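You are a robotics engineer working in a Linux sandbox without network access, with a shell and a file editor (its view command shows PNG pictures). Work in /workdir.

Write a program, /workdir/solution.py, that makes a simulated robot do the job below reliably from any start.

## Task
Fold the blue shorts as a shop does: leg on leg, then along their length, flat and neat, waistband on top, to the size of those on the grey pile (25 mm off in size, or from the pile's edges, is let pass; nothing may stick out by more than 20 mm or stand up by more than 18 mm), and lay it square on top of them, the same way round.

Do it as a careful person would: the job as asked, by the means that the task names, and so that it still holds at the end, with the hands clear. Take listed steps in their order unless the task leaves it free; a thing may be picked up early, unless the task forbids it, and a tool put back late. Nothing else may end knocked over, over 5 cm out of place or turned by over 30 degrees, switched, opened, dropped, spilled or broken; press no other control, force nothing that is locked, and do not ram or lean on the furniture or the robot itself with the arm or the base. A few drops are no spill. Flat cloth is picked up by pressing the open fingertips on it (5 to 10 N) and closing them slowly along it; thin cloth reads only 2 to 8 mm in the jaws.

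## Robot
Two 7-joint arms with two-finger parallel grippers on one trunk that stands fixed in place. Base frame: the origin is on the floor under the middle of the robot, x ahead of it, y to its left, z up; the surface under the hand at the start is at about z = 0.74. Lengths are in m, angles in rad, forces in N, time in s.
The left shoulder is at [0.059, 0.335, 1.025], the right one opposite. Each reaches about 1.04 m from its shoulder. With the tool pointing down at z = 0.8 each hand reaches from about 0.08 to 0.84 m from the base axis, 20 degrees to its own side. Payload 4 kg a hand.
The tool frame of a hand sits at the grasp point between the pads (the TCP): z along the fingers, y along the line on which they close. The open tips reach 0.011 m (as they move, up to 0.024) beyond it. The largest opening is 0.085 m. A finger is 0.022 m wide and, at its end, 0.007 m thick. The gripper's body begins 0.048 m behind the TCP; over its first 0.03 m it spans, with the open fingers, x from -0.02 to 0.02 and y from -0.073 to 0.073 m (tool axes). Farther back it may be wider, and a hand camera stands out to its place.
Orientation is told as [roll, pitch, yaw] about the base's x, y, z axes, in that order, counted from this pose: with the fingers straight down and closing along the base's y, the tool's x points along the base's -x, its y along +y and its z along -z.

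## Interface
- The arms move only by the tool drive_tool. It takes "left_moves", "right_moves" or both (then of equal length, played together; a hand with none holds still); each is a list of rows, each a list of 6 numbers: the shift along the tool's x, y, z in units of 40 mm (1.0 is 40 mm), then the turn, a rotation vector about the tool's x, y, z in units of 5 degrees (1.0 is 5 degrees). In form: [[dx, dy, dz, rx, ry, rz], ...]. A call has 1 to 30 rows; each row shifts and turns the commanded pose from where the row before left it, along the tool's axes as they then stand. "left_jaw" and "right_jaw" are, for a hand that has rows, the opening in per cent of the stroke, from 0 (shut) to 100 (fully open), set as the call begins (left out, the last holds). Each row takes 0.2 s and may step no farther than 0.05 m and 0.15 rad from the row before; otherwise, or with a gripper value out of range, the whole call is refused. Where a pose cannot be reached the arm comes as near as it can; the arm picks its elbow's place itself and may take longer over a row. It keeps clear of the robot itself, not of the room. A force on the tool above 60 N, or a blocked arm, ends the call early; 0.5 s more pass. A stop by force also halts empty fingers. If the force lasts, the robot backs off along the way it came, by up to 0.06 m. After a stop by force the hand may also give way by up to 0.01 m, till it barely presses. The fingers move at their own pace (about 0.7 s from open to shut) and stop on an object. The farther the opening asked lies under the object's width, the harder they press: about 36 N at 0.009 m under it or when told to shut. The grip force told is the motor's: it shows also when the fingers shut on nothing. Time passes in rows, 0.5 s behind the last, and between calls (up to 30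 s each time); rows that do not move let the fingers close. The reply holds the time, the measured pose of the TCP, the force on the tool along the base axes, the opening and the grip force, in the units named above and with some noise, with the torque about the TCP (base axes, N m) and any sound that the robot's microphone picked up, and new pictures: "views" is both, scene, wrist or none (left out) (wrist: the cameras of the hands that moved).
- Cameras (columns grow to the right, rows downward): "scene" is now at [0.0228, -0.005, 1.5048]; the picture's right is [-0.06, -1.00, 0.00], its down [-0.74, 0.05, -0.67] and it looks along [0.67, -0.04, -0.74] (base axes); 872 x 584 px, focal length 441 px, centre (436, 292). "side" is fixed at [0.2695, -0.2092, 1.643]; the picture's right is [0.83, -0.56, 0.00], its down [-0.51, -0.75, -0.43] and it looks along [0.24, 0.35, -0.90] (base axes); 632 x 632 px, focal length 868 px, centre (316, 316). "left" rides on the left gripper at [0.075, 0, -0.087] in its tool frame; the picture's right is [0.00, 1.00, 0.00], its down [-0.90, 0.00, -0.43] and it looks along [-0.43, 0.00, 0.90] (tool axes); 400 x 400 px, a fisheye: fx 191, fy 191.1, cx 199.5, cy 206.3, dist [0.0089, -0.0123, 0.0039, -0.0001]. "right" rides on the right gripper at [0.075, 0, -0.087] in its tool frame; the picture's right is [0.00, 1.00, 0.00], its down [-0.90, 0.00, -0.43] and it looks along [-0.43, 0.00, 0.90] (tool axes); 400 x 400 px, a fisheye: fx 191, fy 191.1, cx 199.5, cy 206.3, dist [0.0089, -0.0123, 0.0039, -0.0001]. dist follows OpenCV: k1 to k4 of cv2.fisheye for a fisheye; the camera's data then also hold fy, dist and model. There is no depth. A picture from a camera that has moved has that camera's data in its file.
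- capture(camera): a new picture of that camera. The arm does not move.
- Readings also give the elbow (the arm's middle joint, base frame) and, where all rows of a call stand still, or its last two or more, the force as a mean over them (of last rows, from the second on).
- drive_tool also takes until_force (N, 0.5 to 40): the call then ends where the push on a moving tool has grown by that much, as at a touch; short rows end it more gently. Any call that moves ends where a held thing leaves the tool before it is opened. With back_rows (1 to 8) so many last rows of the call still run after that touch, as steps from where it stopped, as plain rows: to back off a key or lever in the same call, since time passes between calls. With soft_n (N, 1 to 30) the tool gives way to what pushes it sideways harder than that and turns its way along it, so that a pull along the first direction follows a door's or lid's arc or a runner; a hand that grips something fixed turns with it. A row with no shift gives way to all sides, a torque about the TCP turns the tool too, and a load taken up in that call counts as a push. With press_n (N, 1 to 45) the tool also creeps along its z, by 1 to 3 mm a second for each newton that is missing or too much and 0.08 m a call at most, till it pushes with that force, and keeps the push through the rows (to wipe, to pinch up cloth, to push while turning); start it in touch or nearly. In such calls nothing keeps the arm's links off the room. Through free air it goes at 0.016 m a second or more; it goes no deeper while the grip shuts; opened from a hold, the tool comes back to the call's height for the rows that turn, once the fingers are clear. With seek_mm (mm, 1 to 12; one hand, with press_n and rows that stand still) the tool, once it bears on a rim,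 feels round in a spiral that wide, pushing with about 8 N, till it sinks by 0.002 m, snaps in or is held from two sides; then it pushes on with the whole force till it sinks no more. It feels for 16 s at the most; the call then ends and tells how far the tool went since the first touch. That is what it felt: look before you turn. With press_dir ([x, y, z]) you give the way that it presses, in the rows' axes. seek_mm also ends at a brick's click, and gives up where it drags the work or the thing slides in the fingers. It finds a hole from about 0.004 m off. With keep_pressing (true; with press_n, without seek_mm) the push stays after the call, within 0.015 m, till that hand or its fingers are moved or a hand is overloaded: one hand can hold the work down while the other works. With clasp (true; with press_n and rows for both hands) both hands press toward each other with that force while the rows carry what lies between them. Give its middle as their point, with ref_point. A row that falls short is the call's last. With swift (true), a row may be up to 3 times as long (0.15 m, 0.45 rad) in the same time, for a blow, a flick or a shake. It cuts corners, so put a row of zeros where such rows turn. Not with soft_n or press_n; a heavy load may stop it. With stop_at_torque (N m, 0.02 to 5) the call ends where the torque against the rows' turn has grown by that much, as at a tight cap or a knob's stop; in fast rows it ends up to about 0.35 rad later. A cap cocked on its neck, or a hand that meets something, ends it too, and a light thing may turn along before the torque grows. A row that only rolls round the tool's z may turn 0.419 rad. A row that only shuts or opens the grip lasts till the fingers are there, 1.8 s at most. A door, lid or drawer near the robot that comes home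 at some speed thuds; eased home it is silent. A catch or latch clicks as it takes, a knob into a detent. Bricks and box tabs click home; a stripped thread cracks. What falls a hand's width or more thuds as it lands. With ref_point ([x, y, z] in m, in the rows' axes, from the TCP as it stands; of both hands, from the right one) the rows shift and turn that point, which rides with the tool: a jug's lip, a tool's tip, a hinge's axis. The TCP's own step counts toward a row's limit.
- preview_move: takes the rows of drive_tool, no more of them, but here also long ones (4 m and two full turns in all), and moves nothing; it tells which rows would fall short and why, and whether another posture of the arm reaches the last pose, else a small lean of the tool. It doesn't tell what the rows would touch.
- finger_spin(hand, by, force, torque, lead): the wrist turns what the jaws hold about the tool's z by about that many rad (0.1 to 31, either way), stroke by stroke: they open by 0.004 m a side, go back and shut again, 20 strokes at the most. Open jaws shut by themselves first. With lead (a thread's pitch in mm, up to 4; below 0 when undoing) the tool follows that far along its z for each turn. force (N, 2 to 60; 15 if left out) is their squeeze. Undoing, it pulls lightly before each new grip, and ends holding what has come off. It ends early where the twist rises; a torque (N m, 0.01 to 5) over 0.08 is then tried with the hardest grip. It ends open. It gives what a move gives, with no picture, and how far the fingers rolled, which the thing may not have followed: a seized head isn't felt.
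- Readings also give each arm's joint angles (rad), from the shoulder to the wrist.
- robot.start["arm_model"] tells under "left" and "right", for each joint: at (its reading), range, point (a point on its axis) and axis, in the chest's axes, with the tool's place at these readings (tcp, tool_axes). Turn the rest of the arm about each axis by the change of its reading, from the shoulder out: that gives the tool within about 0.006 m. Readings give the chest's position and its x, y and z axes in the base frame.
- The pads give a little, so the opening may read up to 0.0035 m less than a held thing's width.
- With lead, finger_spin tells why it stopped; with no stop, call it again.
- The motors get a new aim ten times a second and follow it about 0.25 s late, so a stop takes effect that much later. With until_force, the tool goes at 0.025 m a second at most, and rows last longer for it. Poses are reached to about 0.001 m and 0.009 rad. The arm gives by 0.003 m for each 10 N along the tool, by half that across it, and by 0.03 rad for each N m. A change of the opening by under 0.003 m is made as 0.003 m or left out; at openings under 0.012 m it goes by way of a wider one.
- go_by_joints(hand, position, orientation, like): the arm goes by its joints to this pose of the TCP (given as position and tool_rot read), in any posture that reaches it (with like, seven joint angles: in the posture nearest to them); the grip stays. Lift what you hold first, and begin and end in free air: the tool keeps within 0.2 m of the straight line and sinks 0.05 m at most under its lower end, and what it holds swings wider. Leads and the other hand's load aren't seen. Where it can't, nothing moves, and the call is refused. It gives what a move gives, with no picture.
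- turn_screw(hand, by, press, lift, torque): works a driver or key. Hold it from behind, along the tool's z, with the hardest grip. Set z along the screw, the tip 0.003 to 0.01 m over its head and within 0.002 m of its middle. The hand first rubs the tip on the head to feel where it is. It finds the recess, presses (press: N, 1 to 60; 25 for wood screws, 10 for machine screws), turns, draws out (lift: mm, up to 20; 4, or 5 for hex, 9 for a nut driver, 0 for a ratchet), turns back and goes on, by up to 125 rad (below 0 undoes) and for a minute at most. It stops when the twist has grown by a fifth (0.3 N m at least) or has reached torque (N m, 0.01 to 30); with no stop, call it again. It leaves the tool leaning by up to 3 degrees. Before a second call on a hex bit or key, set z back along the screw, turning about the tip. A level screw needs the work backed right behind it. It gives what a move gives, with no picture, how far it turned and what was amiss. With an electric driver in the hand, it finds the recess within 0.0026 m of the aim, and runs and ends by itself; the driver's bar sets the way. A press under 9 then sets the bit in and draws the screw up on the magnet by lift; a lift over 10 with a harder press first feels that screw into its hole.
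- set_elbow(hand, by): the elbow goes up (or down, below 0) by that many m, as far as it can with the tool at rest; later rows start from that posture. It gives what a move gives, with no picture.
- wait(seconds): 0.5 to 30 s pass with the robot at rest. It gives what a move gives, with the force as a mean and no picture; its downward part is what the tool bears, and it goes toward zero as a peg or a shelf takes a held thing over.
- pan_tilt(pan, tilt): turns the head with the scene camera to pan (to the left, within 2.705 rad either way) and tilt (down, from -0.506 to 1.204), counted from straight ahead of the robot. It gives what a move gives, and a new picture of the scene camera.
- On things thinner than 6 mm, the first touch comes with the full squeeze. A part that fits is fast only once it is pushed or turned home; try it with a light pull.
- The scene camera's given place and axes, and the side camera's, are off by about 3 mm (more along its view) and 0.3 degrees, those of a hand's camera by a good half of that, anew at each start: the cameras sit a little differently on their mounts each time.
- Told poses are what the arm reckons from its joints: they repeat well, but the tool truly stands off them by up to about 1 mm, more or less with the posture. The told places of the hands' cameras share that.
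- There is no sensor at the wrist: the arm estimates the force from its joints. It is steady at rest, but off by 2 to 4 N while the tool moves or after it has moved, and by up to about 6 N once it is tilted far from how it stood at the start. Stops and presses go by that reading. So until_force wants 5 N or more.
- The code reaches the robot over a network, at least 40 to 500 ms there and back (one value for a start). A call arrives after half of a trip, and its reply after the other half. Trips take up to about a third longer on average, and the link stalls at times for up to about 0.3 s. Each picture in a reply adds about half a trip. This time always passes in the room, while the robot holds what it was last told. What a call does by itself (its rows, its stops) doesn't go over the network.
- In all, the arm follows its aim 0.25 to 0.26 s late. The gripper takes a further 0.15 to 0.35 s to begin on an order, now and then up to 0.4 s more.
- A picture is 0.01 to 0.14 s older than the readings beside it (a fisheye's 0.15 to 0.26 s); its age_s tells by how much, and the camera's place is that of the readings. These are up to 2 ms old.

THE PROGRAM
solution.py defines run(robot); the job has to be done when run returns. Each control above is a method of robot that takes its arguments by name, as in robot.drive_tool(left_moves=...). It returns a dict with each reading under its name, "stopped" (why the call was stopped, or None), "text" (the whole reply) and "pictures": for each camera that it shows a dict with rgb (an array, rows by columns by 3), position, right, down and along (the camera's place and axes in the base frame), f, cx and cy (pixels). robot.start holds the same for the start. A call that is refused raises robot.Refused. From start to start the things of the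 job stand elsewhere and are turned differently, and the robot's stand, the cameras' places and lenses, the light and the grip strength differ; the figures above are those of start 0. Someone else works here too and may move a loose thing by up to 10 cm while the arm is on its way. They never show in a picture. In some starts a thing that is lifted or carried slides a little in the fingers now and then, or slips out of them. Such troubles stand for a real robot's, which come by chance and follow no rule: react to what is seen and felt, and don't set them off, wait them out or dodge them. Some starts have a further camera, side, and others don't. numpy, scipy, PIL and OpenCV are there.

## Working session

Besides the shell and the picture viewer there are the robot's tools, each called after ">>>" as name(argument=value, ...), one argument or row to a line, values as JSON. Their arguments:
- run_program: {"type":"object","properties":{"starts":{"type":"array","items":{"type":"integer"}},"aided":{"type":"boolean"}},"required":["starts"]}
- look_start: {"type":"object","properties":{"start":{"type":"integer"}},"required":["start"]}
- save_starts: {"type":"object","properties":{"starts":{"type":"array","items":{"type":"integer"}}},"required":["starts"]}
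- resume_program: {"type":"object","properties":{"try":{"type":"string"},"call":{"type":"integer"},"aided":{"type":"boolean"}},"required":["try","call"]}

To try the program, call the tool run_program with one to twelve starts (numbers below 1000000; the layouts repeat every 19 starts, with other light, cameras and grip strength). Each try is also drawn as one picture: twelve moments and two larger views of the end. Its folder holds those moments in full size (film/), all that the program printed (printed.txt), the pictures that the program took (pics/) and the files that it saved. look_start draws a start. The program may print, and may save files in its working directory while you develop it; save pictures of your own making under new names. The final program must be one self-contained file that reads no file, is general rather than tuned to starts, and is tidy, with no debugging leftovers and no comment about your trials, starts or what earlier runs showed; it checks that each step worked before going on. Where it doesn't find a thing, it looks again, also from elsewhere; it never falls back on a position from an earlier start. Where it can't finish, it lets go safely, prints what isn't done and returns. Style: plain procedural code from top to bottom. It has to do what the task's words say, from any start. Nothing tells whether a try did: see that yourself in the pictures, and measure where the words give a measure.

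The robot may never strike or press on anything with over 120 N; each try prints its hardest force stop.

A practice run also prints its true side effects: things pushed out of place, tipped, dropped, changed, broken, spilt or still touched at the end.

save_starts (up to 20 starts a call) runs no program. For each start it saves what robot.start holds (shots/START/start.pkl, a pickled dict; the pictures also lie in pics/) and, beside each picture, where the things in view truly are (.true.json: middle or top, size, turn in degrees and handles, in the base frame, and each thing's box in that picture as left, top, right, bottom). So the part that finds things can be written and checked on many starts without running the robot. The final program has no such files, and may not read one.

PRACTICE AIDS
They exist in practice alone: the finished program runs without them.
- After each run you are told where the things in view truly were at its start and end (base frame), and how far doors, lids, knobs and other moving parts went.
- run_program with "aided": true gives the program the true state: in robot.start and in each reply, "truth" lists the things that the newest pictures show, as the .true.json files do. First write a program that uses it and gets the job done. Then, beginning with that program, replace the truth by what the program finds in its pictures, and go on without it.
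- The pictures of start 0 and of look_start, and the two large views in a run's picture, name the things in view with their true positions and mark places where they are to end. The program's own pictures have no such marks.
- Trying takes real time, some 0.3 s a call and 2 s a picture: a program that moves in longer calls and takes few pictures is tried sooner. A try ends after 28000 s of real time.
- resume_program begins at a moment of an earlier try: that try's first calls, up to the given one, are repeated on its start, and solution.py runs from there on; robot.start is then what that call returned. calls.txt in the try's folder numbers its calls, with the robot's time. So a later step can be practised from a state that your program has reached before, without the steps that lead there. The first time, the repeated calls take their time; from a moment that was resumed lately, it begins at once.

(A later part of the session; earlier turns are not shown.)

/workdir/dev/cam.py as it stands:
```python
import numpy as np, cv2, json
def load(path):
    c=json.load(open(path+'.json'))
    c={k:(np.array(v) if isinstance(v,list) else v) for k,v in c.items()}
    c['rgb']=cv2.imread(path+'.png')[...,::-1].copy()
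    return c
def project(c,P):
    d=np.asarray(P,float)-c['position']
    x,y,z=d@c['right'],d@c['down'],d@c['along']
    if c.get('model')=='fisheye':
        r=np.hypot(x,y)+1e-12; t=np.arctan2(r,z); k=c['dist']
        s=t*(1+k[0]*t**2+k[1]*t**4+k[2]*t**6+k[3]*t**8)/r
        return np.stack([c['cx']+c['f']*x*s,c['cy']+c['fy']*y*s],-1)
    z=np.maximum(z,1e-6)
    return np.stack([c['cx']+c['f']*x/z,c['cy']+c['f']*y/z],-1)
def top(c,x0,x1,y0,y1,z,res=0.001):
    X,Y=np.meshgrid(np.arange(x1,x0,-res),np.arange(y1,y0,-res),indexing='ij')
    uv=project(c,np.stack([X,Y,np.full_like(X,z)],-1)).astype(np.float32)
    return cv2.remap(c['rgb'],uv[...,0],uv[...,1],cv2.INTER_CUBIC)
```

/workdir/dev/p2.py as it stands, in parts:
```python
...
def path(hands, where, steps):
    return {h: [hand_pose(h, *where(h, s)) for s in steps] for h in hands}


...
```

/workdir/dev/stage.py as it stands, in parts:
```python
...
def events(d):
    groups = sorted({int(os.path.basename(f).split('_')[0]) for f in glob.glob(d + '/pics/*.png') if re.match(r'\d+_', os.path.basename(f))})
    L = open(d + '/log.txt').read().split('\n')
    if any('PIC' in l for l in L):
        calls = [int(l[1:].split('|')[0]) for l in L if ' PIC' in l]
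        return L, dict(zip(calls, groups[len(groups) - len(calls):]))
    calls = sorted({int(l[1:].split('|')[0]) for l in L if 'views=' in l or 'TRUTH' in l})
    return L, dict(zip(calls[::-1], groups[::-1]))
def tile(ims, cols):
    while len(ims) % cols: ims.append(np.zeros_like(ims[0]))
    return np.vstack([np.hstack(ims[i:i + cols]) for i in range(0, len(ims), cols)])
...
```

View /workdir/dev/v.png

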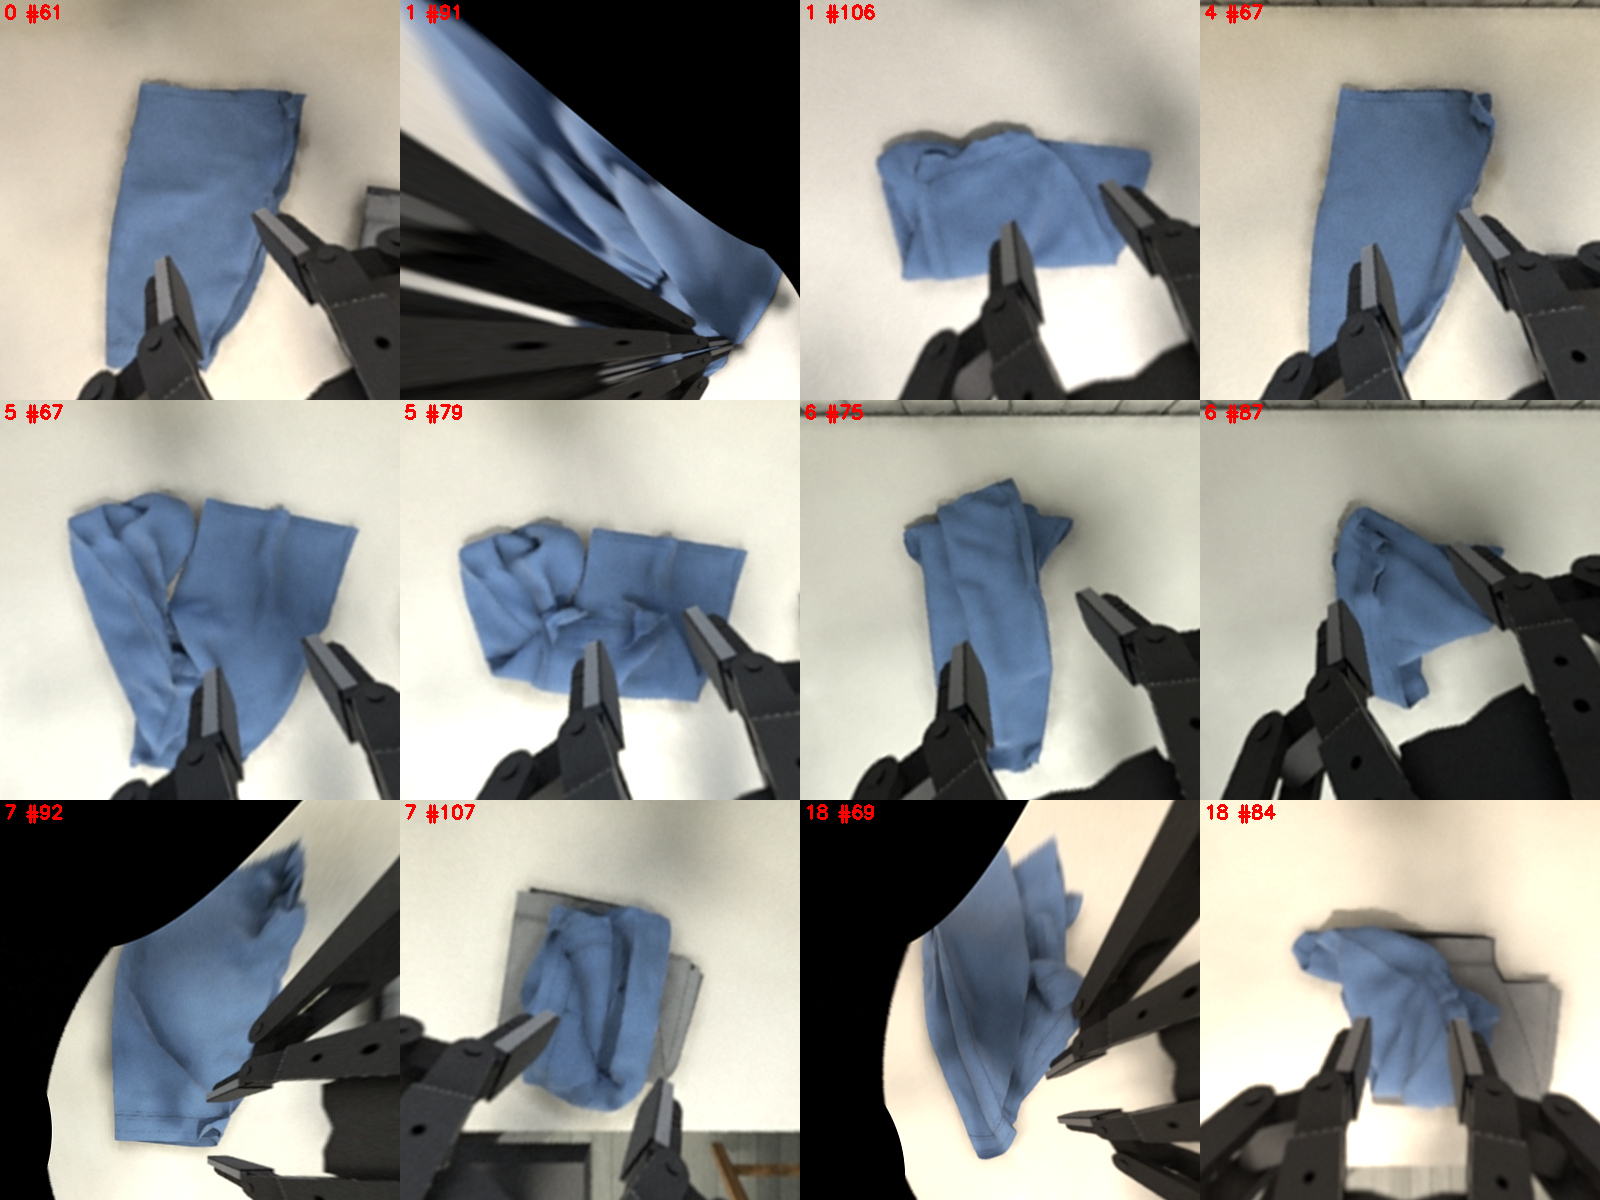

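View /workdir/dev/v2.png

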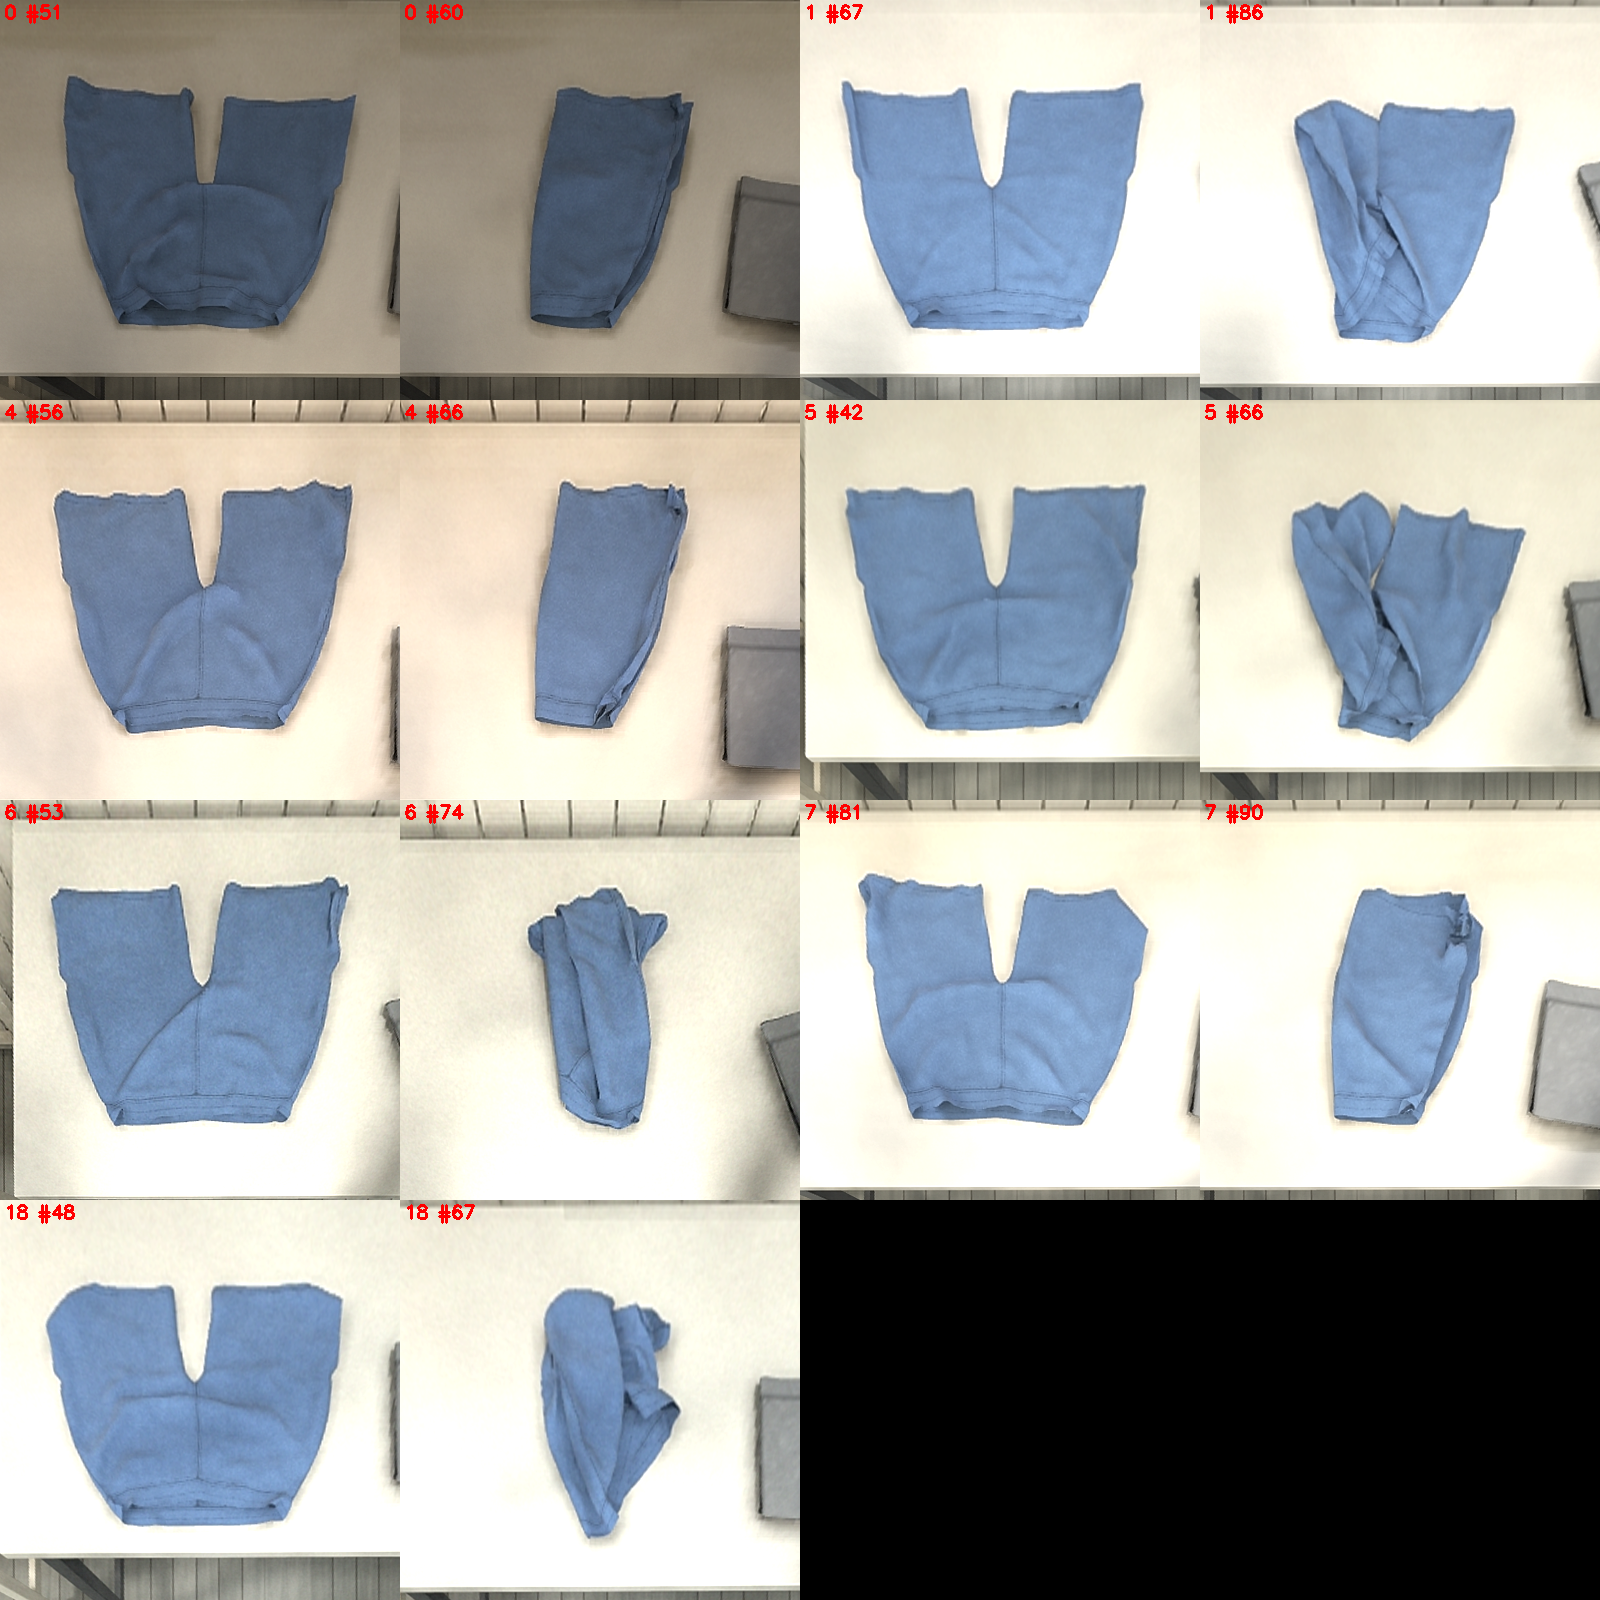

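```bash
cd /workdir; for s in 0 4 7; do echo == $s; grep -n -A22 "FLAT" runs/009_start$s/log.txt | cut -c1-250; done; for s in 11 10 13 9; do echo == $s; grep -B6 -m1 "been moved" runs/013_start$s/log.txt | cut -c1-250; done
```

```text
== 0
76:[52|133.9|1380] FLAT [0.365, 0.081, 0.008] 0.75420386
77-[53|138.3|1387]   drive 11 left_ja=47 right_j=47 swift=True views=wrist  ('l', [0.842, 0.34, 0.855, 0.315, -0.246, -0.663], [-0.2, -0.2, -0.9], 0.0405, [-0.3, -1.0, 0.5]) ('r', [0.382, 0.244, 0.852, -0.0, -0.0, 0.793], [0.7, -0.2, -0.1], 0.04, [0.
78-[53|138.3|1387]    TRUTH 0.771 0.89 [[0.834, 0.335, 0.741], [0.812, -0.219, 0.746], [0.371, -0.059, 0.762], [0.383, 0.229, 0.752]] [0.389, 0.084, 0.759]
79-[53|138.3|1387] pinch ('left', [0.848, 0.35], [0.831, 0.34]) ('right', [0.373, 0.252], [0.366, 0.244])
80-[54|139.9|1392]   drive 3   ('l', [0.827, 0.329, 0.77, 0.252, -0.197, -0.663], [-0.9, 0.0, 1.0], 0.0407, [-0.3, -0.9, 0.5]) ('r', [0.375, 0.236, 0.767, -0.0, -0.0, 0.793], [1.2, 0.4, 4.9], 0.0405, [0.8, -0.8, -0.7])
81-[55|140.9|1399]   drive 2 press_n=7  ('l', [0.826, 0.33, 0.766, 0.258, -0.195, -0.663], [-1.7, 0.2, 5.0], 0.0407, [-0.3, -0.9, 0.5]) ('r', [0.376, 0.234, 0.765, 0.003, 0.0, 0.793], [0.1, 0.5, 5.8], 0.04, [0.8, -0.8, -0.7])
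82-[56|146.6|1502]   drive 1 press_n=7 left_ja=0 right_j=0 views=wrist  ('l', [0.826, 0.327, 0.768, 0.258, -0.2, -0.66], [-1.6, -2.0, 7.5], 0.0043, [-0.3, -0.9, 0.5]) ('r', [0.378, 0.234, 0.767, 0.0, -0.006, 0.791], [1.1, -1.5, 6.7], 0.0036, [0.8, -0
83-[56|146.6|1502]    TRUTH 0.77 0.89 [[0.827, 0.328, 0.741], [0.81, -0.219, 0.747], [0.37, -0.052, 0.761], [0.382, 0.238, 0.751]] [0.385, 0.087, 0.749]
84-[57|152.0|1603]   drive 19   ('l', [0.781, -0.181, 0.781, 0.537, -0.384, 0.682], [0.7, -2.8, 0.3], 0.0024, [0.5, -0.5, -1.6]) ('r', [0.397, -0.051, 0.786, 0.0, 0.0, -0.78], [-1.1, -0.1, 1.3], 0.0032, [0.4, -0.5, -2.0])
85-[58|153.5|1630]   drive 1 left_ja=47 right_j=47  ('l', [0.781, -0.181, 0.781, 0.537, -0.384, 0.682], [1.5, -1.6, 0.8], 0.0412, [0.5, -0.5, -1.6]) ('r', [0.397, -0.051, 0.786, 0.0, 0.0, -0.78], [-0.9, 0.2, 1.1], 0.0405, [0.4, -0.5, -2.0])
86-[59|154.7|1654]   drive 2 views=wrist  ('l', [0.761, -0.167, 0.863, 0.537, -0.384, 0.682], [0.6, -1.0, -0.1], 0.0407, [0.4, -0.6, -1.7]) ('r', [0.397, -0.051, 0.876, 0.0, 0.0, -0.78], [1.6, -1.0, -1.2], 0.0405, [0.3, -0.6, -1.9])
87-[59|154.7|1654]    TRUTH 0.777 0.47 [[0.789, -0.185, 0.755], [0.809, -0.224, 0.742], [0.365, -0.056, 0.76], [0.38, -0.064, 0.758]] [0.391, 0.081, 0.746]
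88-[60|158.8|1666]   drive 10 swift=True views=scene  ('l', [0.38, 0.57, 1.08, 0.0, 0.0, 0.0], [-0.3, 0.5, -0.8], 0.0405, [-1.5, -1.4, 0.1]) ('r', [0.38, -0.57, 1.08, 0.0, 0.0, 0.0], [0.8, -0.7, 0.4], 0.0405, [-1.2, -0.7, 0.5])
89-[60|158.8|1666]    TRUTH 0.777 0.47 [[0.789, -0.185, 0.755], [0.809, -0.224, 0.742], [0.365, -0.056, 0.76], [0.38, -0.064, 0.758]] [0.391, 0.081, 0.746]
90-[60|158.8|1666] HALF [0.369, 0.091, -0.004] 0.9250341
91-[61|162.1|1670]   drive 8 swift=True views=wrist  ('r', [0.639, -0.049, 1.103, 0.269, 0.133, 0.458], [0.4, 0.4, -1.4], 0.0405, [0.1, -0.8, -0.3])
92-[61|162.1|1670]    TRUTH 0.777 0.47 [[0.789, -0.185, 0.755], [0.809, -0.224, 0.742], [0.365, -0.056, 0.76], [0.38, -0.064, 0.758]] [0.391, 0.081, 0.746]
93-[62|165.8|1677]   drive 10 left_ja=47 right_j=47 swift=True views=wrist  ('l', [0.38, 0.06, 0.858, -0.073, -0.312, 1.34], [0.0, 0.1, -2.5], 0.0405, [0.3, -0.2, -1.5]) ('r', [0.379, -0.067, 0.858, -0.071, 0.312, -1.348], [0.9, -1.4, 0.9], 0.0405, [
94-[62|165.8|1677]    TRUTH 0.777 0.47 [[0.789, -0.185, 0.755], [0.809, -0.224, 0.742], [0.365, -0.056, 0.76], [0.38, -0.064, 0.758]] [0.391, 0.081, 0.746]
95-[62|165.8|1677] pinch ('left', [0.369, 0.063], [0.365, 0.063]) ('right', [0.368, -0.071], [0.357, -0.071])
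96-[63|167.3|1689]   drive 3   ('l', [0.376, 0.061, 0.773, -0.082, -0.35, 1.34], [-1.3, -0.3, 1.7], 0.0407, [0.2, -0.3, -1.4]) ('r', [0.369, -0.069, 0.773, -0.089, 0.39, -1.346], [-0.8, -0.3, 8.5], 0.0405, [0.1, -0.5, -1.4])
97-[64|168.3|1709]   drive 2 press_n=7  ('l', [0.377, 0.063, 0.768, -0.078, -0.35, 1.337], [1.9, 1.6, 6.3], 0.0412, [0.2, -0.3, -1.4]) ('r', [0.367, -0.069, 0.77, -0.09, 0.395, -1.343], [-0.8, -0.2, 8.5], 0.0405, [0.1, -0.5, -1.4])
98-[65|173.9|1811]   drive 1 press_n=7 left_ja=0 right_j=0 views=wrist  ('l', [0.378, 0.063, 0.77, -0.077, -0.348, 1.338], [2.0, -3.1, 8.5], 0.0024, [0.2, -0.3, -1.4]) ('r', [0.367, -0.068, 0.771, -0.096, 0.389, -1.342], [-0.1, 0.8, 7.5], 0.0052, [0.
== 4
82:[57|145.0|1485] FLAT [0.374, 0.059, -0.057] 0.765381
83-[58|149.4|1492]   drive 10 left_ja=42 right_j=42 swift=True views=wrist  ('l', [0.816, 0.31, 0.855, 0.209, -0.186, -0.727], [2.8, -1.5, -0.3], 0.0364, [-0.2, -1.0, 0.5]) ('r', [0.394, 0.195, 0.853, -0.0, -0.0, 0.729], [1.3, -1.1, 0.0], 0.0364, [0.
84-[58|149.4|1492]    TRUTH 0.771 0.92 [[0.822, 0.342, 0.741], [0.831, -0.228, 0.749], [0.382, -0.098, 0.752], [0.381, 0.202, 0.757]] [0.38, 0.062, 0.749]
85-[58|149.4|1492] pinch ('left', [0.826, 0.328], [0.82, 0.338]) ('right', [0.38, 0.21], [0.371, 0.217])
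86-[59|151.2|1500]   drive 3   ('l', [0.81, 0.319, 0.77, 0.179, -0.16, -0.727], [0.1, 0.3, -0.7], 0.0364, [-0.3, -0.9, 0.5]) ('r', [0.384, 0.202, 0.768, -0.0, -0.0, 0.729], [1.0, -1.9, 1.6], 0.0367, [0.7, -0.8, -0.8])
87-[60|152.3|1520]   drive 2 press_n=7  ('l', [0.812, 0.319, 0.766, 0.179, -0.163, -0.723], [0.4, -1.3, 2.6], 0.0364, [-0.3, -0.9, 0.5]) ('r', [0.385, 0.203, 0.766, 0.004, 0.0, 0.726], [1.0, -0.8, 3.1], 0.0367, [0.7, -0.8, -0.8])
88-[61|155.2|1579]   drive 1 press_n=7 left_ja=0 right_j=0 views=wrist  ('l', [0.813, 0.317, 0.768, 0.187, -0.16, -0.724], [1.4, -1.4, 7.8], 0.0037, [-0.3, -0.9, 0.5]) ('r', [0.387, 0.202, 0.767, 0.012, 0.004, 0.727], [3.0, -1.3, 6.9], 0.0065, [0.7, 
89-[61|155.2|1579]    TRUTH 0.766 0.9 [[0.814, 0.329, 0.741], [0.829, -0.226, 0.749], [0.383, -0.093, 0.752], [0.383, 0.201, 0.757]] [0.379, 0.065, 0.749]
90-[62|160.0|1693]   drive 19   ('l', [0.803, -0.205, 0.765, 0.656, -0.476, 0.617], [1.3, 2.2, 10.8], 0.0031, [0.5, -0.5, -1.7]) ('r', [0.405, -0.088, 0.772, 0.0, 0.0, -0.844], [1.3, -1.4, 8.1], 0.0054, [0.3, -0.5, -2.0])
91-[63|161.2|1719]   drive 2 press_n=4  ('l', [0.802, -0.204, 0.77, 0.656, -0.488, 0.614], [3.2, 0.5, 8.8], 0.0031, [0.5, -0.5, -1.7]) ('r', [0.404, -0.087, 0.775, -0.01, -0.002, -0.843], [1.2, -1.1, 5.4], 0.0054, [0.3, -0.5, -2.0])
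92-[64|162.7|1747]   drive 1 press_n=4 left_ja=42 right_j=42  ('l', [0.802, -0.204, 0.768, 0.656, -0.486, 0.615], [2.6, -1.2, 7.4], 0.0371, [0.5, -0.5, -1.7]) ('r', [0.402, -0.088, 0.772, -0.01, -0.009, -0.844], [0.0, -2.4, 1.3], 0.0364, [0.3, -0.5, 
93-[65|164.5|1769]   drive 2 views=wrist  ('l', [0.778, -0.187, 0.846, 0.656, -0.486, 0.615], [0.2, -0.4, 0.9], 0.0343, [0.5, -0.4, -1.8]) ('r', [0.403, -0.087, 0.862, -0.01, -0.009, -0.844], [0.4, -1.0, 0.8], 0.0364, [0.2, -0.6, -1.8])
94-[65|164.5|1769]    TRUTH 0.782 0.45 [[0.794, -0.214, 0.751], [0.827, -0.235, 0.746], [0.376, -0.099, 0.756], [0.394, -0.103, 0.775]] [0.383, 0.034, 0.761]
95-[66|168.1|1775]   drive 11 swift=True views=scene  ('l', [0.38, 0.57, 1.08, 0.0, 0.0, 0.0], [1.2, -0.2, -0.8], 0.0371, [-1.5, -1.4, 0.1]) ('r', [0.38, -0.57, 1.08, 0.0, 0.0, 0.0], [-0.2, -1.2, 0.5], 0.0364, [-1.2, -0.8, 0.5])
96-[66|168.1|1775]    TRUTH 0.782 0.45 [[0.794, -0.214, 0.751], [0.827, -0.235, 0.746], [0.376, -0.099, 0.756], [0.394, -0.103, 0.775]] [0.383, 0.034, 0.761]
97-[66|168.1|1775] HALF [0.393, 0.031, 0.03] 0.8217845
98-[67|171.4|1779]   drive 8 swift=True views=wrist  ('r', [0.669, -0.104, 1.103, 0.281, 0.106, 0.362], [0.8, -0.7, 0.5], 0.0364, [0.1, -0.8, -0.2])
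99-[67|171.4|1779]    TRUTH 0.782 0.45 [[0.794, -0.214, 0.751], [0.827, -0.235, 0.746], [0.376, -0.099, 0.756], [0.394, -0.103, 0.775]] [0.383, 0.034, 0.761]
100-[68|175.6|1786]   drive 10 left_ja=42 right_j=42 swift=True views=wrist  ('l', [0.413, -0.001, 0.858, -0.057, -0.274, 1.366], [1.6, -2.3, 0.9], 0.0371, [0.4, -0.2, -1.8]) ('r', [0.418, -0.128, 0.858, -0.011, 0.36, -1.541], [0.5, -0.1, 1.6], 0.036
101-[68|175.6|1786]    TRUTH 0.782 0.45 [[0.794, -0.214, 0.751], [0.827, -0.235, 0.746], [0.376, -0.099, 0.756], [0.394, -0.103, 0.775]] [0.383, 0.034, 0.761]
102-[68|175.6|1786] pinch ('left', [0.394, 0.003], [0.371, 0.002]) ('right', [0.398, -0.131], [0.397, -0.131])
103-[69|178.1|1806]   drive 3   ('l', [0.39, 0.001, 0.773, -0.083, -0.391, 1.362], [2.0, -1.4, 3.9], 0.0357, [0.3, -0.4, -1.6]) ('r', [0.417, -0.13, 0.773, -0.012, 0.4, -1.541], [1.6, 0.7, 2.3], 0.0364, [-0.1, -0.4, -1.4])
104-[70|179.2|1826]   drive 2 press_n=7  ('l', [0.387, 0.002, 0.771, -0.088, -0.386, 1.369], [0.9, -0.6, 6.3], 0.0357, [0.3, -0.4, -1.6]) ('r', [0.417, -0.128, 0.771, -0.013, 0.407, -1.535], [2.2, -0.3, 3.7], 0.0364, [-0.1, -0.4, -1.4])
== 7
120:[83|205.1|2151] FLAT [0.355, 0.051, -0.021] 0.7747949
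121-[84|209.6|2157]   drive 11 left_ja=59 right_j=59 swift=True views=wrist  ('l', [0.818, 0.304, 0.853, 0.216, -0.179, -0.692], [-1.4, -0.8, 0.9], 0.0503, [-0.2, -0.9, 0.5]) ('r', [0.376, 0.209, 0.851, -0.0, -0.0, 0.765], [0.9, 0.2, 0.6], 0.0503, [0
122-[84|209.6|2157]    TRUTH 0.769 0.88 [[0.813, 0.321, 0.757], [0.725, -0.184, 0.753], [0.355, -0.106, 0.749], [0.37, 0.21, 0.751]] [0.371, 0.048, 0.756]
123-[84|209.6|2157] pinch ('left', [0.827, 0.323], [0.823, 0.32]) ('right', [0.362, 0.224], [0.358, 0.226])
124-[85|211.4|2161]   drive 3   ('l', [0.814, 0.302, 0.768, 0.216, -0.179, -0.692], [-0.6, -0.3, 5.4], 0.0503, [-0.3, -0.9, 0.5]) ('r', [0.372, 0.212, 0.766, -0.0, -0.0, 0.765], [1.8, -0.5, 7.3], 0.0507, [0.7, -0.8, -0.7])
125-[86|212.5|2169]   drive 2 press_n=7  ('l', [0.813, 0.307, 0.765, 0.209, -0.174, -0.686], [-1.6, 0.0, 6.1], 0.0503, [-0.3, -0.9, 0.5]) ('r', [0.375, 0.21, 0.763, 0.005, -0.012, 0.756], [1.9, -0.7, 6.9], 0.0507, [0.7, -0.8, -0.7])
126-[87|218.3|2217]   drive 1 press_n=7 left_ja=0 right_j=0 views=wrist  ('l', [0.813, 0.306, 0.768, 0.211, -0.169, -0.689], [-3.4, -2.2, 6.8], 0.0037, [-0.3, -0.9, 0.5]) ('r', [0.378, 0.209, 0.767, 0.003, -0.011, 0.756], [4.5, -1.2, 7.2], 0.007, [0.
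127-[87|218.3|2217]    TRUTH 0.773 0.87 [[0.805, 0.312, 0.761], [0.723, -0.179, 0.753], [0.357, -0.096, 0.749], [0.375, 0.21, 0.766]] [0.37, 0.057, 0.754]
128-[88|223.3|2251]   drive 19   ('l', [0.71, -0.186, 0.786, 0.459, -0.176, 0.653], [-1.9, 0.8, 3.1], 0.0033, [0.6, -0.5, -1.7]) ('r', [0.381, -0.086, 0.789, 0.125, 0.176, -0.815], [1.3, 0.1, -0.3], 0.0067, [0.3, -0.4, -2.0])
129-[89|224.9|2260]   drive 1 left_ja=59 right_j=59  ('l', [0.71, -0.186, 0.786, 0.459, -0.176, 0.653], [-1.7, 0.5, 3.6], 0.0503, [0.6, -0.5, -1.7]) ('r', [0.381, -0.086, 0.789, 0.125, 0.176, -0.815], [1.3, 0.0, -0.5], 0.0503, [0.3, -0.4, -2.0])
130-[90|226.0|2268]   drive 2 views=wrist  ('l', [0.692, -0.18, 0.872, 0.459, -0.176, 0.653], [-1.2, 0.9, 2.0], 0.0503, [0.6, -0.5, -1.7]) ('r', [0.376, -0.093, 0.878, 0.125, 0.176, -0.815], [1.6, 0.4, -1.7], 0.0503, [0.0, -0.7, -1.9])
131-[90|226.0|2268]    TRUTH 0.789 0.45 [[0.718, -0.192, 0.788], [0.724, -0.172, 0.742], [0.356, -0.096, 0.748], [0.359, -0.099, 0.767]] [0.365, 0.051, 0.745]
132-[91|230.0|2277]   drive 10 swift=True views=scene  ('l', [0.38, 0.57, 1.08, 0.0, 0.0, 0.0], [-1.0, -0.2, -0.6], 0.0503, [-1.4, -1.2, 0.3]) ('r', [0.38, -0.57, 1.08, 0.0, 0.0, 0.0], [2.5, 0.4, -0.6], 0.0503, [-1.4, -1.1, 0.3])
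133-[91|230.0|2277]    TRUTH 0.789 0.45 [[0.718, -0.191, 0.788], [0.724, -0.172, 0.742], [0.356, -0.096, 0.748], [0.359, -0.099, 0.767]] [0.365, 0.051, 0.745]
134-[91|230.0|2277] HALF [0.351, 0.06, 0.009] 0.89113057
135-[92|232.8|2281]   drive 8 swift=True views=wrist  ('r', [0.624, -0.078, 1.103, 0.273, 0.124, 0.427], [0.7, -0.3, 0.3], 0.0503, [0.0, -1.0, -0.3])
136-[92|232.8|2281]    TRUTH 0.789 0.45 [[0.718, -0.191, 0.788], [0.724, -0.172, 0.742], [0.356, -0.096, 0.748], [0.359, -0.099, 0.767]] [0.365, 0.051, 0.745]
137-[93|235.1|2284]   drive 7 right_j=59 swift=True views=wrist  ('r', [0.372, -0.05, 0.854, 0.0, -0.0, 1.58], [1.8, -0.2, 0.2], 0.0503, [0.0, -1.1, 0.1])
138-[93|235.1|2284]    TRUTH 0.789 0.45 [[0.718, -0.191, 0.788], [0.724, -0.172, 0.742], [0.356, -0.096, 0.748], [0.359, -0.099, 0.767]] [0.365, 0.051, 0.745]
139-[93|235.1|2284] pinch ('right', [0.352, -0.05], [0.343, -0.05])
140-[94|236.7|2288]   drive 3   ('r', [0.363, -0.05, 0.769, 0.0, -0.0, 1.58], [0.3, -1.4, 5.5], 0.0503, [0.1, -1.0, -0.1])
141-[95|237.9|2295]   drive 2 press_n=7  ('r', [0.361, -0.051, 0.766, 0.002, 0.001, 1.582], [0.5, -1.5, 6.4], 0.0503, [0.1, -1.0, -0.1])
142-[96|239.7|2306]   drive 1 press_n=7 right_j=0 views=wrist  ('r', [0.362, -0.048, 0.772, 0.005, 0.007, 1.584], [2.8, 2.3, 10.0], 0.0044, [0.1, -1.0, -0.1])
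== 11
[35| 85.1| 583]    TRUTH 0.77 0.69 [[0.416, 0.311, 0.766], [0.387, -0.29, 0.751], [0.778, -0.096, 0.742], [0.787, 0.195, 0.741]] [0.729, 0.032, 0.742] [[0.804, 0.211, 0.754], [0.393, 0.309, 0.76], [0.387, -0.29, 0.751], [0.79, -0.147, 0.751]]
[35| 85.1| 583] STATE True 0.161 [0.818, 0.054, 0.133] 0.955
[36| 88.0| 587] PIC
[36| 88.0| 587]    TRUTH 0.77 0.69 [[0.416, 0.311, 0.766], [0.387, -0.29, 0.751], [0.778, -0.096, 0.742], [0.787, 0.195, 0.741]] [0.729, 0.032, 0.742] [[0.804, 0.211, 0.754], [0.393, 0.309, 0.76], [0.387, -0.29, 0.751], [0.79, -0.147, 0.751]]
[36| 88.0| 587]   drive 9 views=wrist left_ja=47 right_j=47 swift=True  ('l', [0.805, 0.197, 0.855, 0.396, 0.053, 0.133], [0.6, 1.5, 1.4], 0.0404, [-0.0, -0.8, -0.8]) ('r', [0.792, -0.123, 0.855, 0.396, 0.053, 0.133], [0.1, 0.7, 2.1], 0.0404, [0.0, -
[36| 88.0| 587] pinch ('left', [0.816, 0.212], [0.804, 0.132]) ('right', [0.807, -0.135], [0.788, -0.149])
[36| 88.0| 587] LOST the shorts have been moved
== 10
[57|129.8| 960]    TRUTH 0.801 0.56 [[0.758, -0.082, 0.741], [0.527, 0.21, 0.754], [0.462, -0.238, 0.771], [0.76, -0.252, 0.756]] [0.6, -0.203, 0.748] [[0.776, 0.096, 0.762], [0.449, 0.183, 0.737], [0.451, -0.235, 0.758], [0.768, -0.254, 0.761]]
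[57|129.8| 960] STATE True 0.136 [0.87, -0.102, -0.467] 0.584
[58|132.9| 965] PIC
[58|132.9| 965]    TRUTH 0.801 0.56 [[0.758, -0.082, 0.741], [0.527, 0.21, 0.754], [0.462, -0.238, 0.771], [0.76, -0.252, 0.756]] [0.6, -0.203, 0.748] [[0.776, 0.096, 0.762], [0.449, 0.183, 0.737], [0.451, -0.235, 0.758], [0.768, -0.254, 0.761]]
[58|132.9| 965]   drive 10 views=wrist left_ja=53 right_j=53 swift=True  ('l', [0.879, -0.022, 0.853, 0.551, -0.634, -0.855], [-0.7, 2.4, 0.2], 0.0456, [-0.0, -1.3, 0.3]) ('r', [0.481, -0.225, 0.852, 0.0, -0.0, -0.73], [-2.5, -0.5, 3.3], 0.0452, [-0.
[58|132.9| 965] pinch ('left', [0.902, -0.024], [0.87, -0.098]) ('right', [0.469, -0.238], [0.447, -0.231])
[58|132.9| 965] LOST the shorts have been moved
== 13
[36| 98.7| 634]    TRUTH 0.785 0.74 [[0.348, 0.716, 0.741], [0.343, 0.136, 0.751], [0.745, 0.299, 0.742], [0.77, 0.614, 0.744]] [0.707, 0.433, 0.742] [[0.779, 0.617, 0.748], [0.341, 0.726, 0.744], [0.343, 0.136, 0.751], [0.749, 0.246, 0.747]]
[36| 98.7| 634] STATE True 0.176 [0.783, 0.48, 0.071] 0.722
[37|103.7| 641] PIC
[37|103.7| 641]    TRUTH 0.785 0.74 [[0.348, 0.716, 0.741], [0.343, 0.136, 0.751], [0.745, 0.299, 0.742], [0.77, 0.614, 0.744]] [0.707, 0.433, 0.742] [[0.779, 0.617, 0.748], [0.341, 0.726, 0.744], [0.343, 0.136, 0.751], [0.749, 0.246, 0.747]]
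[37|103.7| 641]   drive 13 views=wrist left_ja=53 right_j=53 swift=True  ('l', [0.367, 0.723, 0.852, 0.0, 0.0, 0.926], [-0.7, -0.8, 1.4], 0.0452, [-1.4, -0.8, -0.5]) ('r', [0.769, 0.316, 0.85, 0.796, 0.73, 0.742], [1.3, 0.7, -0.9], 0.0449, [0.7, -0.0
[37|103.7| 641] pinch ('left', [0.353, 0.734], [0.342, 0.726]) ('right', [0.797, 0.322], [0.787, 0.422])
[37|103.7| 641] LOST the shorts have been moved
== 9
[86|216.5|1411]    TRUTH 0.782 0.7 [[0.419, 0.069, 0.744], [0.362, 0.635, 0.758], [0.782, 0.473, 0.752], [0.732, 0.149, 0.757]] [0.764, 0.314, 0.744] [[0.783, 0.474, 0.761], [0.373, 0.648, 0.755], [0.359, 0.063, 0.766], [0.734, 0.141, 0.752]]
[86|216.5|1411] STATE False 0.166 [0.754, 0.312, -0.157] 0.991
[87|220.9|1416] PIC
[87|220.9|1416]    TRUTH 0.782 0.7 [[0.419, 0.069, 0.744], [0.362, 0.635, 0.758], [0.782, 0.473, 0.752], [0.732, 0.149, 0.757]] [0.764, 0.314, 0.744] [[0.783, 0.474, 0.761], [0.373, 0.648, 0.755], [0.359, 0.063, 0.766], [0.734, 0.141, 0.752]]
[87|220.9|1416]   drive 11 views=wrist left_ja=47 right_j=47 swift=True  ('l', [0.773, 0.471, 0.855, 0.395, -0.063, -0.157], [-0.8, 1.0, -0.6], 0.0403, [-0.6, -1.0, -0.1]) ('r', [0.71, 0.168, 0.854, 0.711, -0.113, -0.157], [-0.2, 1.0, -0.7], 0.0399, 
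[87|220.9|1416] pinch ('left', [0.788, 0.483], [0.782, 0.474]) ('right', [0.728, 0.15], [0.742, 0.23])
[87|220.9|1416] LOST the shorts have been moved
```

```bash
cd /workdir; for s in 0 4 7 8 18 6 16 11 3 10 9 13; do echo == $s; grep -E "STATE|LOST|tip |FLAT|NO P|END" runs/013_start$s/log.txt | cut -c1-130; done
```

```text
== 0
[6| 19.5|  24] STATE False 0.046 [0.637, -0.051, -0.75] 0.396
[13| 35.9| 165] tip [0.5, 0.197] 0.286
[23| 56.3| 366] tip [0.416, -0.041] 0.527
[35| 83.8| 607] STATE True 0.115 [0.651, 0.13, 0.031] 0.522
[47|110.8| 807] STATE True 0.167 [0.782, 0.115, 0.059] 0.996
[55|130.5| 982] FLAT [0.779, 0.098, 0.103] 0.554 0.178 [0.01, 0.117, 0.006, 0.001]
[58|140.6|1065] FLAT [0.779, 0.097, 0.088] 0.567 0.179 [0.007, 0.111, 0.007, 0.001]
[58|140.6|1065] LOST the shorts do not lie flat
[62|146.9|1092] STATE False 0.181 [0.782, 0.075, -0.008] 0.607
[69|169.4|1264] tip [0.425, -0.035] 0.52
[79|191.1|1432] tip [0.445, -0.061] 0.544
[91|213.4|1624] STATE True 0.157 [0.732, 0.008, -0.25] 0.996
[98|230.9|1746] FLAT [0.778, 0.101, -0.079] 0.855 0.216 [0.005, 0.011, 0.001, 0.008]
== 4
[6| 19.8|  24] STATE False 0.045 [0.646, 0.013, -0.095] 0.32
[13| 42.1| 227] tip [0.455, 0.103] 0.33
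[23| 64.3| 430] tip [0.471, -0.141] 0.573
[35| 90.9| 630] STATE True 0.135 [0.685, -0.03, -0.195] 0.471
[47|121.9| 857] STATE True 0.163 [0.744, 0.043, 0.024] 0.999
[55|142.2|1041] FLAT [0.784, 0.098, 0.058] 0.521 0.192 [0.008, 0.044, 0.011, 0.005]
[58|152.4|1122] FLAT [0.783, 0.101, 0.077] 0.53 0.186 [0.007, 0.06, 0.009, 0.003]
[58|152.4|1122] LOST the shorts do not lie flat
[62|159.1|1149] STATE False 0.19 [0.685, 0.131, 0.098] 0.635
[69|182.5|1314] tip [0.443, -0.161] 0.595
[81|205.8|1478] STATE True 0.124 [0.783, -0.109, 0.36] 0.441
[91|229.6|1666] END Done()
== 7
[6| 20.2|  26] STATE False 0.048 [0.659, -0.058, -0.639] 0.4
[13| 42.9| 240] tip [0.481, 0.101] 0.343
[23| 65.2| 448] tip [0.557, -0.147] 0.596
[28| 79.3| 557] LOST stopped in row 8 (right hand): the held thing left the tool; the commanded pose is now the measured one
[34| 90.8| 625] STATE False 0.08 [0.746, 0.075, -0.103] 0.462
[41|110.2| 771] tip [0.615, -0.077] 0.538
[51|133.4| 985] tip [0.525, -0.116] 0.562
[64|162.2|1152] STATE True 0.174 [0.773, 0.047, 0.009] 0.999
[71|179.9|1301] FLAT [0.818, 0.103, -0.013] 0.7 0.218 [0.013, 0.015, 0.004, 0.001]
[75|188.2|1366] LOST out of reach
[80|199.4|1398] STATE False 0.221 [0.813, 0.096, -0.031] 0.988
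[88|220.6|1571] FLAT [0.808, 0.08, -0.069] 0.652 0.214 [0.048, 0.007, 0.004, 0.009]
[92|232.4|1686] FLAT [0.802, 0.068, -0.108] 0.622 0.22 [0.029, 0.001, 0.005, 0.013]
[96|243.3|1765] LOST out of reach
[98|247.8|1781] END Done()
== 8
[6| 21.7|  25] STATE False 0.047 [0.653, 0.291, 0.203] 0.322
[13| 39.6| 184] tip [0.437, 0.239] 0.306
[23| 67.0| 389] tip [0.575, -0.076] 0.619
[36| 98.8| 579] STATE True 0.171 [0.774, 0.149, 0.035] 0.945
[43|122.5| 772] FLAT [0.782, 0.119, 0.144] 0.738 0.201 [0.005, 0.032, 0.015, 0.028]
[47|136.2| 912] FLAT [0.782, 0.12, 0.155] 0.694 0.201 [0.003, 0.04, 0.014, 0.028]
== 18
[6| 20.5|  25] STATE False 0.051 [0.715, -0.08, -0.506] 0.391
[13| 42.2| 219] tip [0.564, 0.101] 0.373
[23| 67.9| 447] tip [0.524, -0.11] 0.585
[35| 97.5| 638] STATE True 0.136 [0.694, -0.061, -0.32] 0.493
[47|125.0| 827] STATE True 0.091 [0.729, 0.009, -0.129] 0.516
[59|150.7|1039] STATE True 0.123 [0.641, -0.09, -0.442] 0.63
[72|181.9|1245] STATE True 0.082 [0.62, 0.048, 0.173] 0.516
[79|200.7|1379] tip [0.556, -0.027] 0.501
[89|222.3|1569] tip [0.525, -0.067] 0.541
[99|244.5|1732] END Done()
== 6
[6| 19.9|  26] STATE False 0.048 [0.574, -0.296, 0.093] 0.337
[13| 41.1| 212] tip [0.518, 0.127] 0.295
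[23| 61.8| 435] tip [0.435, 0.043] 0.379
[33| 84.3| 615] tip [0.518, -0.137] 0.558
[45|110.9| 827] STATE True 0.133 [0.681, -0.09, -0.26] 0.509
[57|138.3|1066] STATE True 0.169 [0.771, 0.015, 0.004] 0.99
[64|154.6|1183] FLAT [0.807, 0.024, -0.08] 0.698 0.221 [0.012, 0.006, 0.001, 0.009]
[82|208.9|1637] LOST stopped in row 13 (left hand): the held thing left the tool; the commanded pose is now the measured one
[86|220.2|1735] END Done()
== 16
[6| 20.5|  25] STATE False 0.051 [0.734, -0.296, -0.248] 0.341
[13| 37.1| 174] tip [0.522, 0.047] 0.363
[23| 60.2| 380] tip [0.492, -0.161] 0.57
[35| 85.2| 576] STATE True 0.16 [0.765, 0.086, 0.107] 0.801
[43|103.8| 718] FLAT [0.819, 0.112, 0.141] 0.412 0.187 [0.014, 0.117, 0.006, 0.003]
[46|113.6| 800] FLAT [0.815, 0.094, 0.092] 0.4 0.187 [0.025, 0.119, 0.001, 0.008]
[46|113.6| 800] LOST the shorts do not lie flat
[50|120.8| 838] STATE False 0.189 [0.8, 0.131, 0.22] 0.699
[57|137.4| 974] tip [0.491, -0.143] 0.552
[62|149.9|1065] LOST stopped in row 5 (right hand): the held thing left the tool; the commanded pose is now the measured one
[68|162.2|1116] STATE False 0.079 [0.664, 0.093, -0.155] 0.555
[75|183.6|1298] tip [0.359, -0.049] 0.479
[85|207.5|1488] tip [0.466, -0.149] 0.559
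[95|227.8|1740] END Done()
== 11
[6| 18.7|  24] STATE False 0.048 [0.716, -0.169, -0.619] 0.39
[13| 35.5| 169] tip [0.536, 0.057] 0.343
[23| 60.0| 396] tip [0.637, -0.173] 0.578
[35| 85.1| 583] STATE True 0.161 [0.818, 0.054, 0.133] 0.955
[36| 88.0| 587] LOST the shorts have been moved
[40| 93.0| 594] STATE False 0.161 [0.818, 0.054, 0.131] 0.954
[41| 95.9| 598] LOST the shorts have been moved
[45|100.5| 605] STATE False 0.161 [0.818, 0.054, 0.134] 0.956
[46|103.4| 609] LOST the shorts have been moved
[50|109.1| 617] STATE False 0.161 [0.818, 0.053, 0.131] 0.956
[51|112.6| 622] LOST the shorts have been moved
[55|117.7| 630] STATE False 0.161 [0.817, 0.054, 0.135] 0.954
[56|121.2| 635] LOST the shorts have been moved
[60|125.6| 642] STATE False 0.161 [0.817, 0.055, 0.137] 0.952
[61|128.5| 646] LOST the shorts have been moved
[65|132.9| 653] STATE False 0.161 [0.817, 0.054, 0.133] 0.956
[66|135.8| 658] LOST the shorts have been moved
[70|140.2| 665] STATE False 0.161 [0.818, 0.054, 0.133] 0.955
[71|143.7| 669] LOST the shorts have been moved
== 3
[6| 21.5|  24] STATE False 0.051 [0.685, -0.229, -0.676] 0.386
[13| 41.1| 209] tip [0.512, 0.105] 0.296
[23| 66.7| 468] tip [0.491, 0.077] 0.323
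[33| 88.7| 642] tip [0.519, -0.169] 0.57
[45|119.0| 895] STATE True 0.17 [0.763, -0.04, 0.116] 0.997
[52|140.2|1054] FLAT [0.791, 0.004, -0.086] 0.759 0.223 [0.016, 0.001, 0.001, 0.004]
[81|221.0|1592] LOST the fingers shut on nothing
[83|224.1|1601] END Done()
== 10
[6| 20.7|  25] STATE False 0.052 [0.842, -0.23, -0.719] 0.392
[13| 42.2| 213] tip [0.695, 0.064] 0.333
[23| 61.8| 404] tip [0.639, -0.065] 0.46
[33| 81.6| 559] tip [0.668, -0.188] 0.583
[45|103.7| 736] STATE True 0.11 [0.719, -0.158, -0.61] 0.763
[57|129.8| 960] STATE True 0.136 [0.87, -0.102, -0.467] 0.584
[58|132.9| 965] LOST the shorts have been moved
[62|138.5| 973] STATE False 0.136 [0.87, -0.102, -0.467] 0.583
[69|154.8|1077] tip [0.698, -0.086] 0.482
[79|178.2|1265] tip [0.698, -0.114] 0.51
[91|200.1|1423] STATE True 0.144 [0.89, 0.169, -0.513] 0.462
[92|203.2|1428] LOST the shorts have been moved
[96|209.6|1438] STATE False 0.144 [0.889, 0.169, -0.518] 0.463
[103|231.3|1586] tip [0.68, -0.2] 0.595
[113|254.4|1741] END Done()
== 9
[6| 21.9|  25] STATE False 0.048 [0.733, 0.186, 0.566] 0.318
[13| 38.6| 184] tip [0.45, 0.472] 0.29
[23| 61.1| 402] tip [0.373, 0.355] 0.421
[33| 81.8| 582] tip [0.434, 0.156] 0.605
[46|113.6| 772] STATE True 0.183 [0.814, 0.35, -0.021] 0.997
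[54|139.6| 999] FLAT [0.759, 0.256, -0.238] 0.375 0.161 [0.213, 0.009, 0.001, 0.013]
[54|139.6| 999] LOST the shorts do not lie flat
[59|153.2|1037] STATE False 0.166 [0.782, 0.316, -0.014] 0.58
[66|171.4|1144] tip [0.445, 0.18] 0.58
[78|197.2|1328] STATE True 0.167 [0.751, 0.309, -0.17] 0.998
[82|207.9|1369] NO POSE left [0.232, 0.358, 1.21] -0.082
[82|207.9|1369] LOST out of reach
[86|216.5|1411] STATE False 0.166 [0.754, 0.312, -0.157] 0.991
[87|220.9|1416] LOST the shorts have been moved
[89|223.5|1419] END Done()
== 13
[6| 20.4|  25] STATE False 0.048 [0.732, 0.435, 0.076] 0.325
[13| 38.1| 176] tip [0.491, 0.507] 0.331
[23| 64.8| 423] tip [0.565, 0.225] 0.616
[36| 98.7| 634] STATE True 0.176 [0.783, 0.48, 0.071] 0.722
[37|103.7| 641] LOST the shorts have been moved
[41|111.1| 652] STATE False 0.176 [0.783, 0.48, 0.072] 0.721
[48|127.8| 779] tip [0.493, 0.293] 0.545
[58|148.2| 949] tip [0.581, 0.209] 0.634
[70|179.7|1144] STATE True 0.17 [0.8, 0.443, -0.009] 0.98
[74|192.8|1217] NO POSE left [0.235, 0.363, 1.21] -0.793
[74|192.8|1217] LOST out of reach
[79|203.9|1263] STATE False 0.166 [0.807, 0.455, 0.045] 0.984
[80|207.9|1270] LOST the shorts have been moved
[84|214.9|1281] STATE False 0.166 [0.807, 0.455, 0.045] 0.985
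[85|219.0|1287] LOST the shorts have been moved
[87|221.4|1290] END Done()
```

```bash
cd /workdir; python3 - <<'E'
import sys; sys.path.insert(0,'dev')
from stage import *
ims=[]
for s,n,h in ((11,36,'left'),(10,58,'left'),(13,37,'right'),(9,87,'right')):
    d='runs/013_start%d'%s
    L,ev=events(d)
    c=load('%s/pics/%03d_%s'%(d,ev[n],h))
    ims.append(c['rgb'])
for s,n,h in ((11,35,'scene'),(10,57,'scene'),(13,36,'scene'),(9,86,'scene')):
    d='runs/013_start%d'%s
    L,ev=events(d)
    c=load('%s/pics/%03d_%s'%(d,ev[n],h))
    y={11:0,10:0,13:.4,9:.3}[s]
    ims.append(cv2.resize(top(c,0.2,1.0,y-.4,y+.4,0.745,0.002),(400,400)))
cv2.imwrite('dev/v.png',tile(ims,4)[...,::-1])
E
OUT=dev/v2.png HALF=0.40 PX=320 COLS=5 python3 dev/stage.py 013 'STATE True' scene 0
```

```text
(no output)
```

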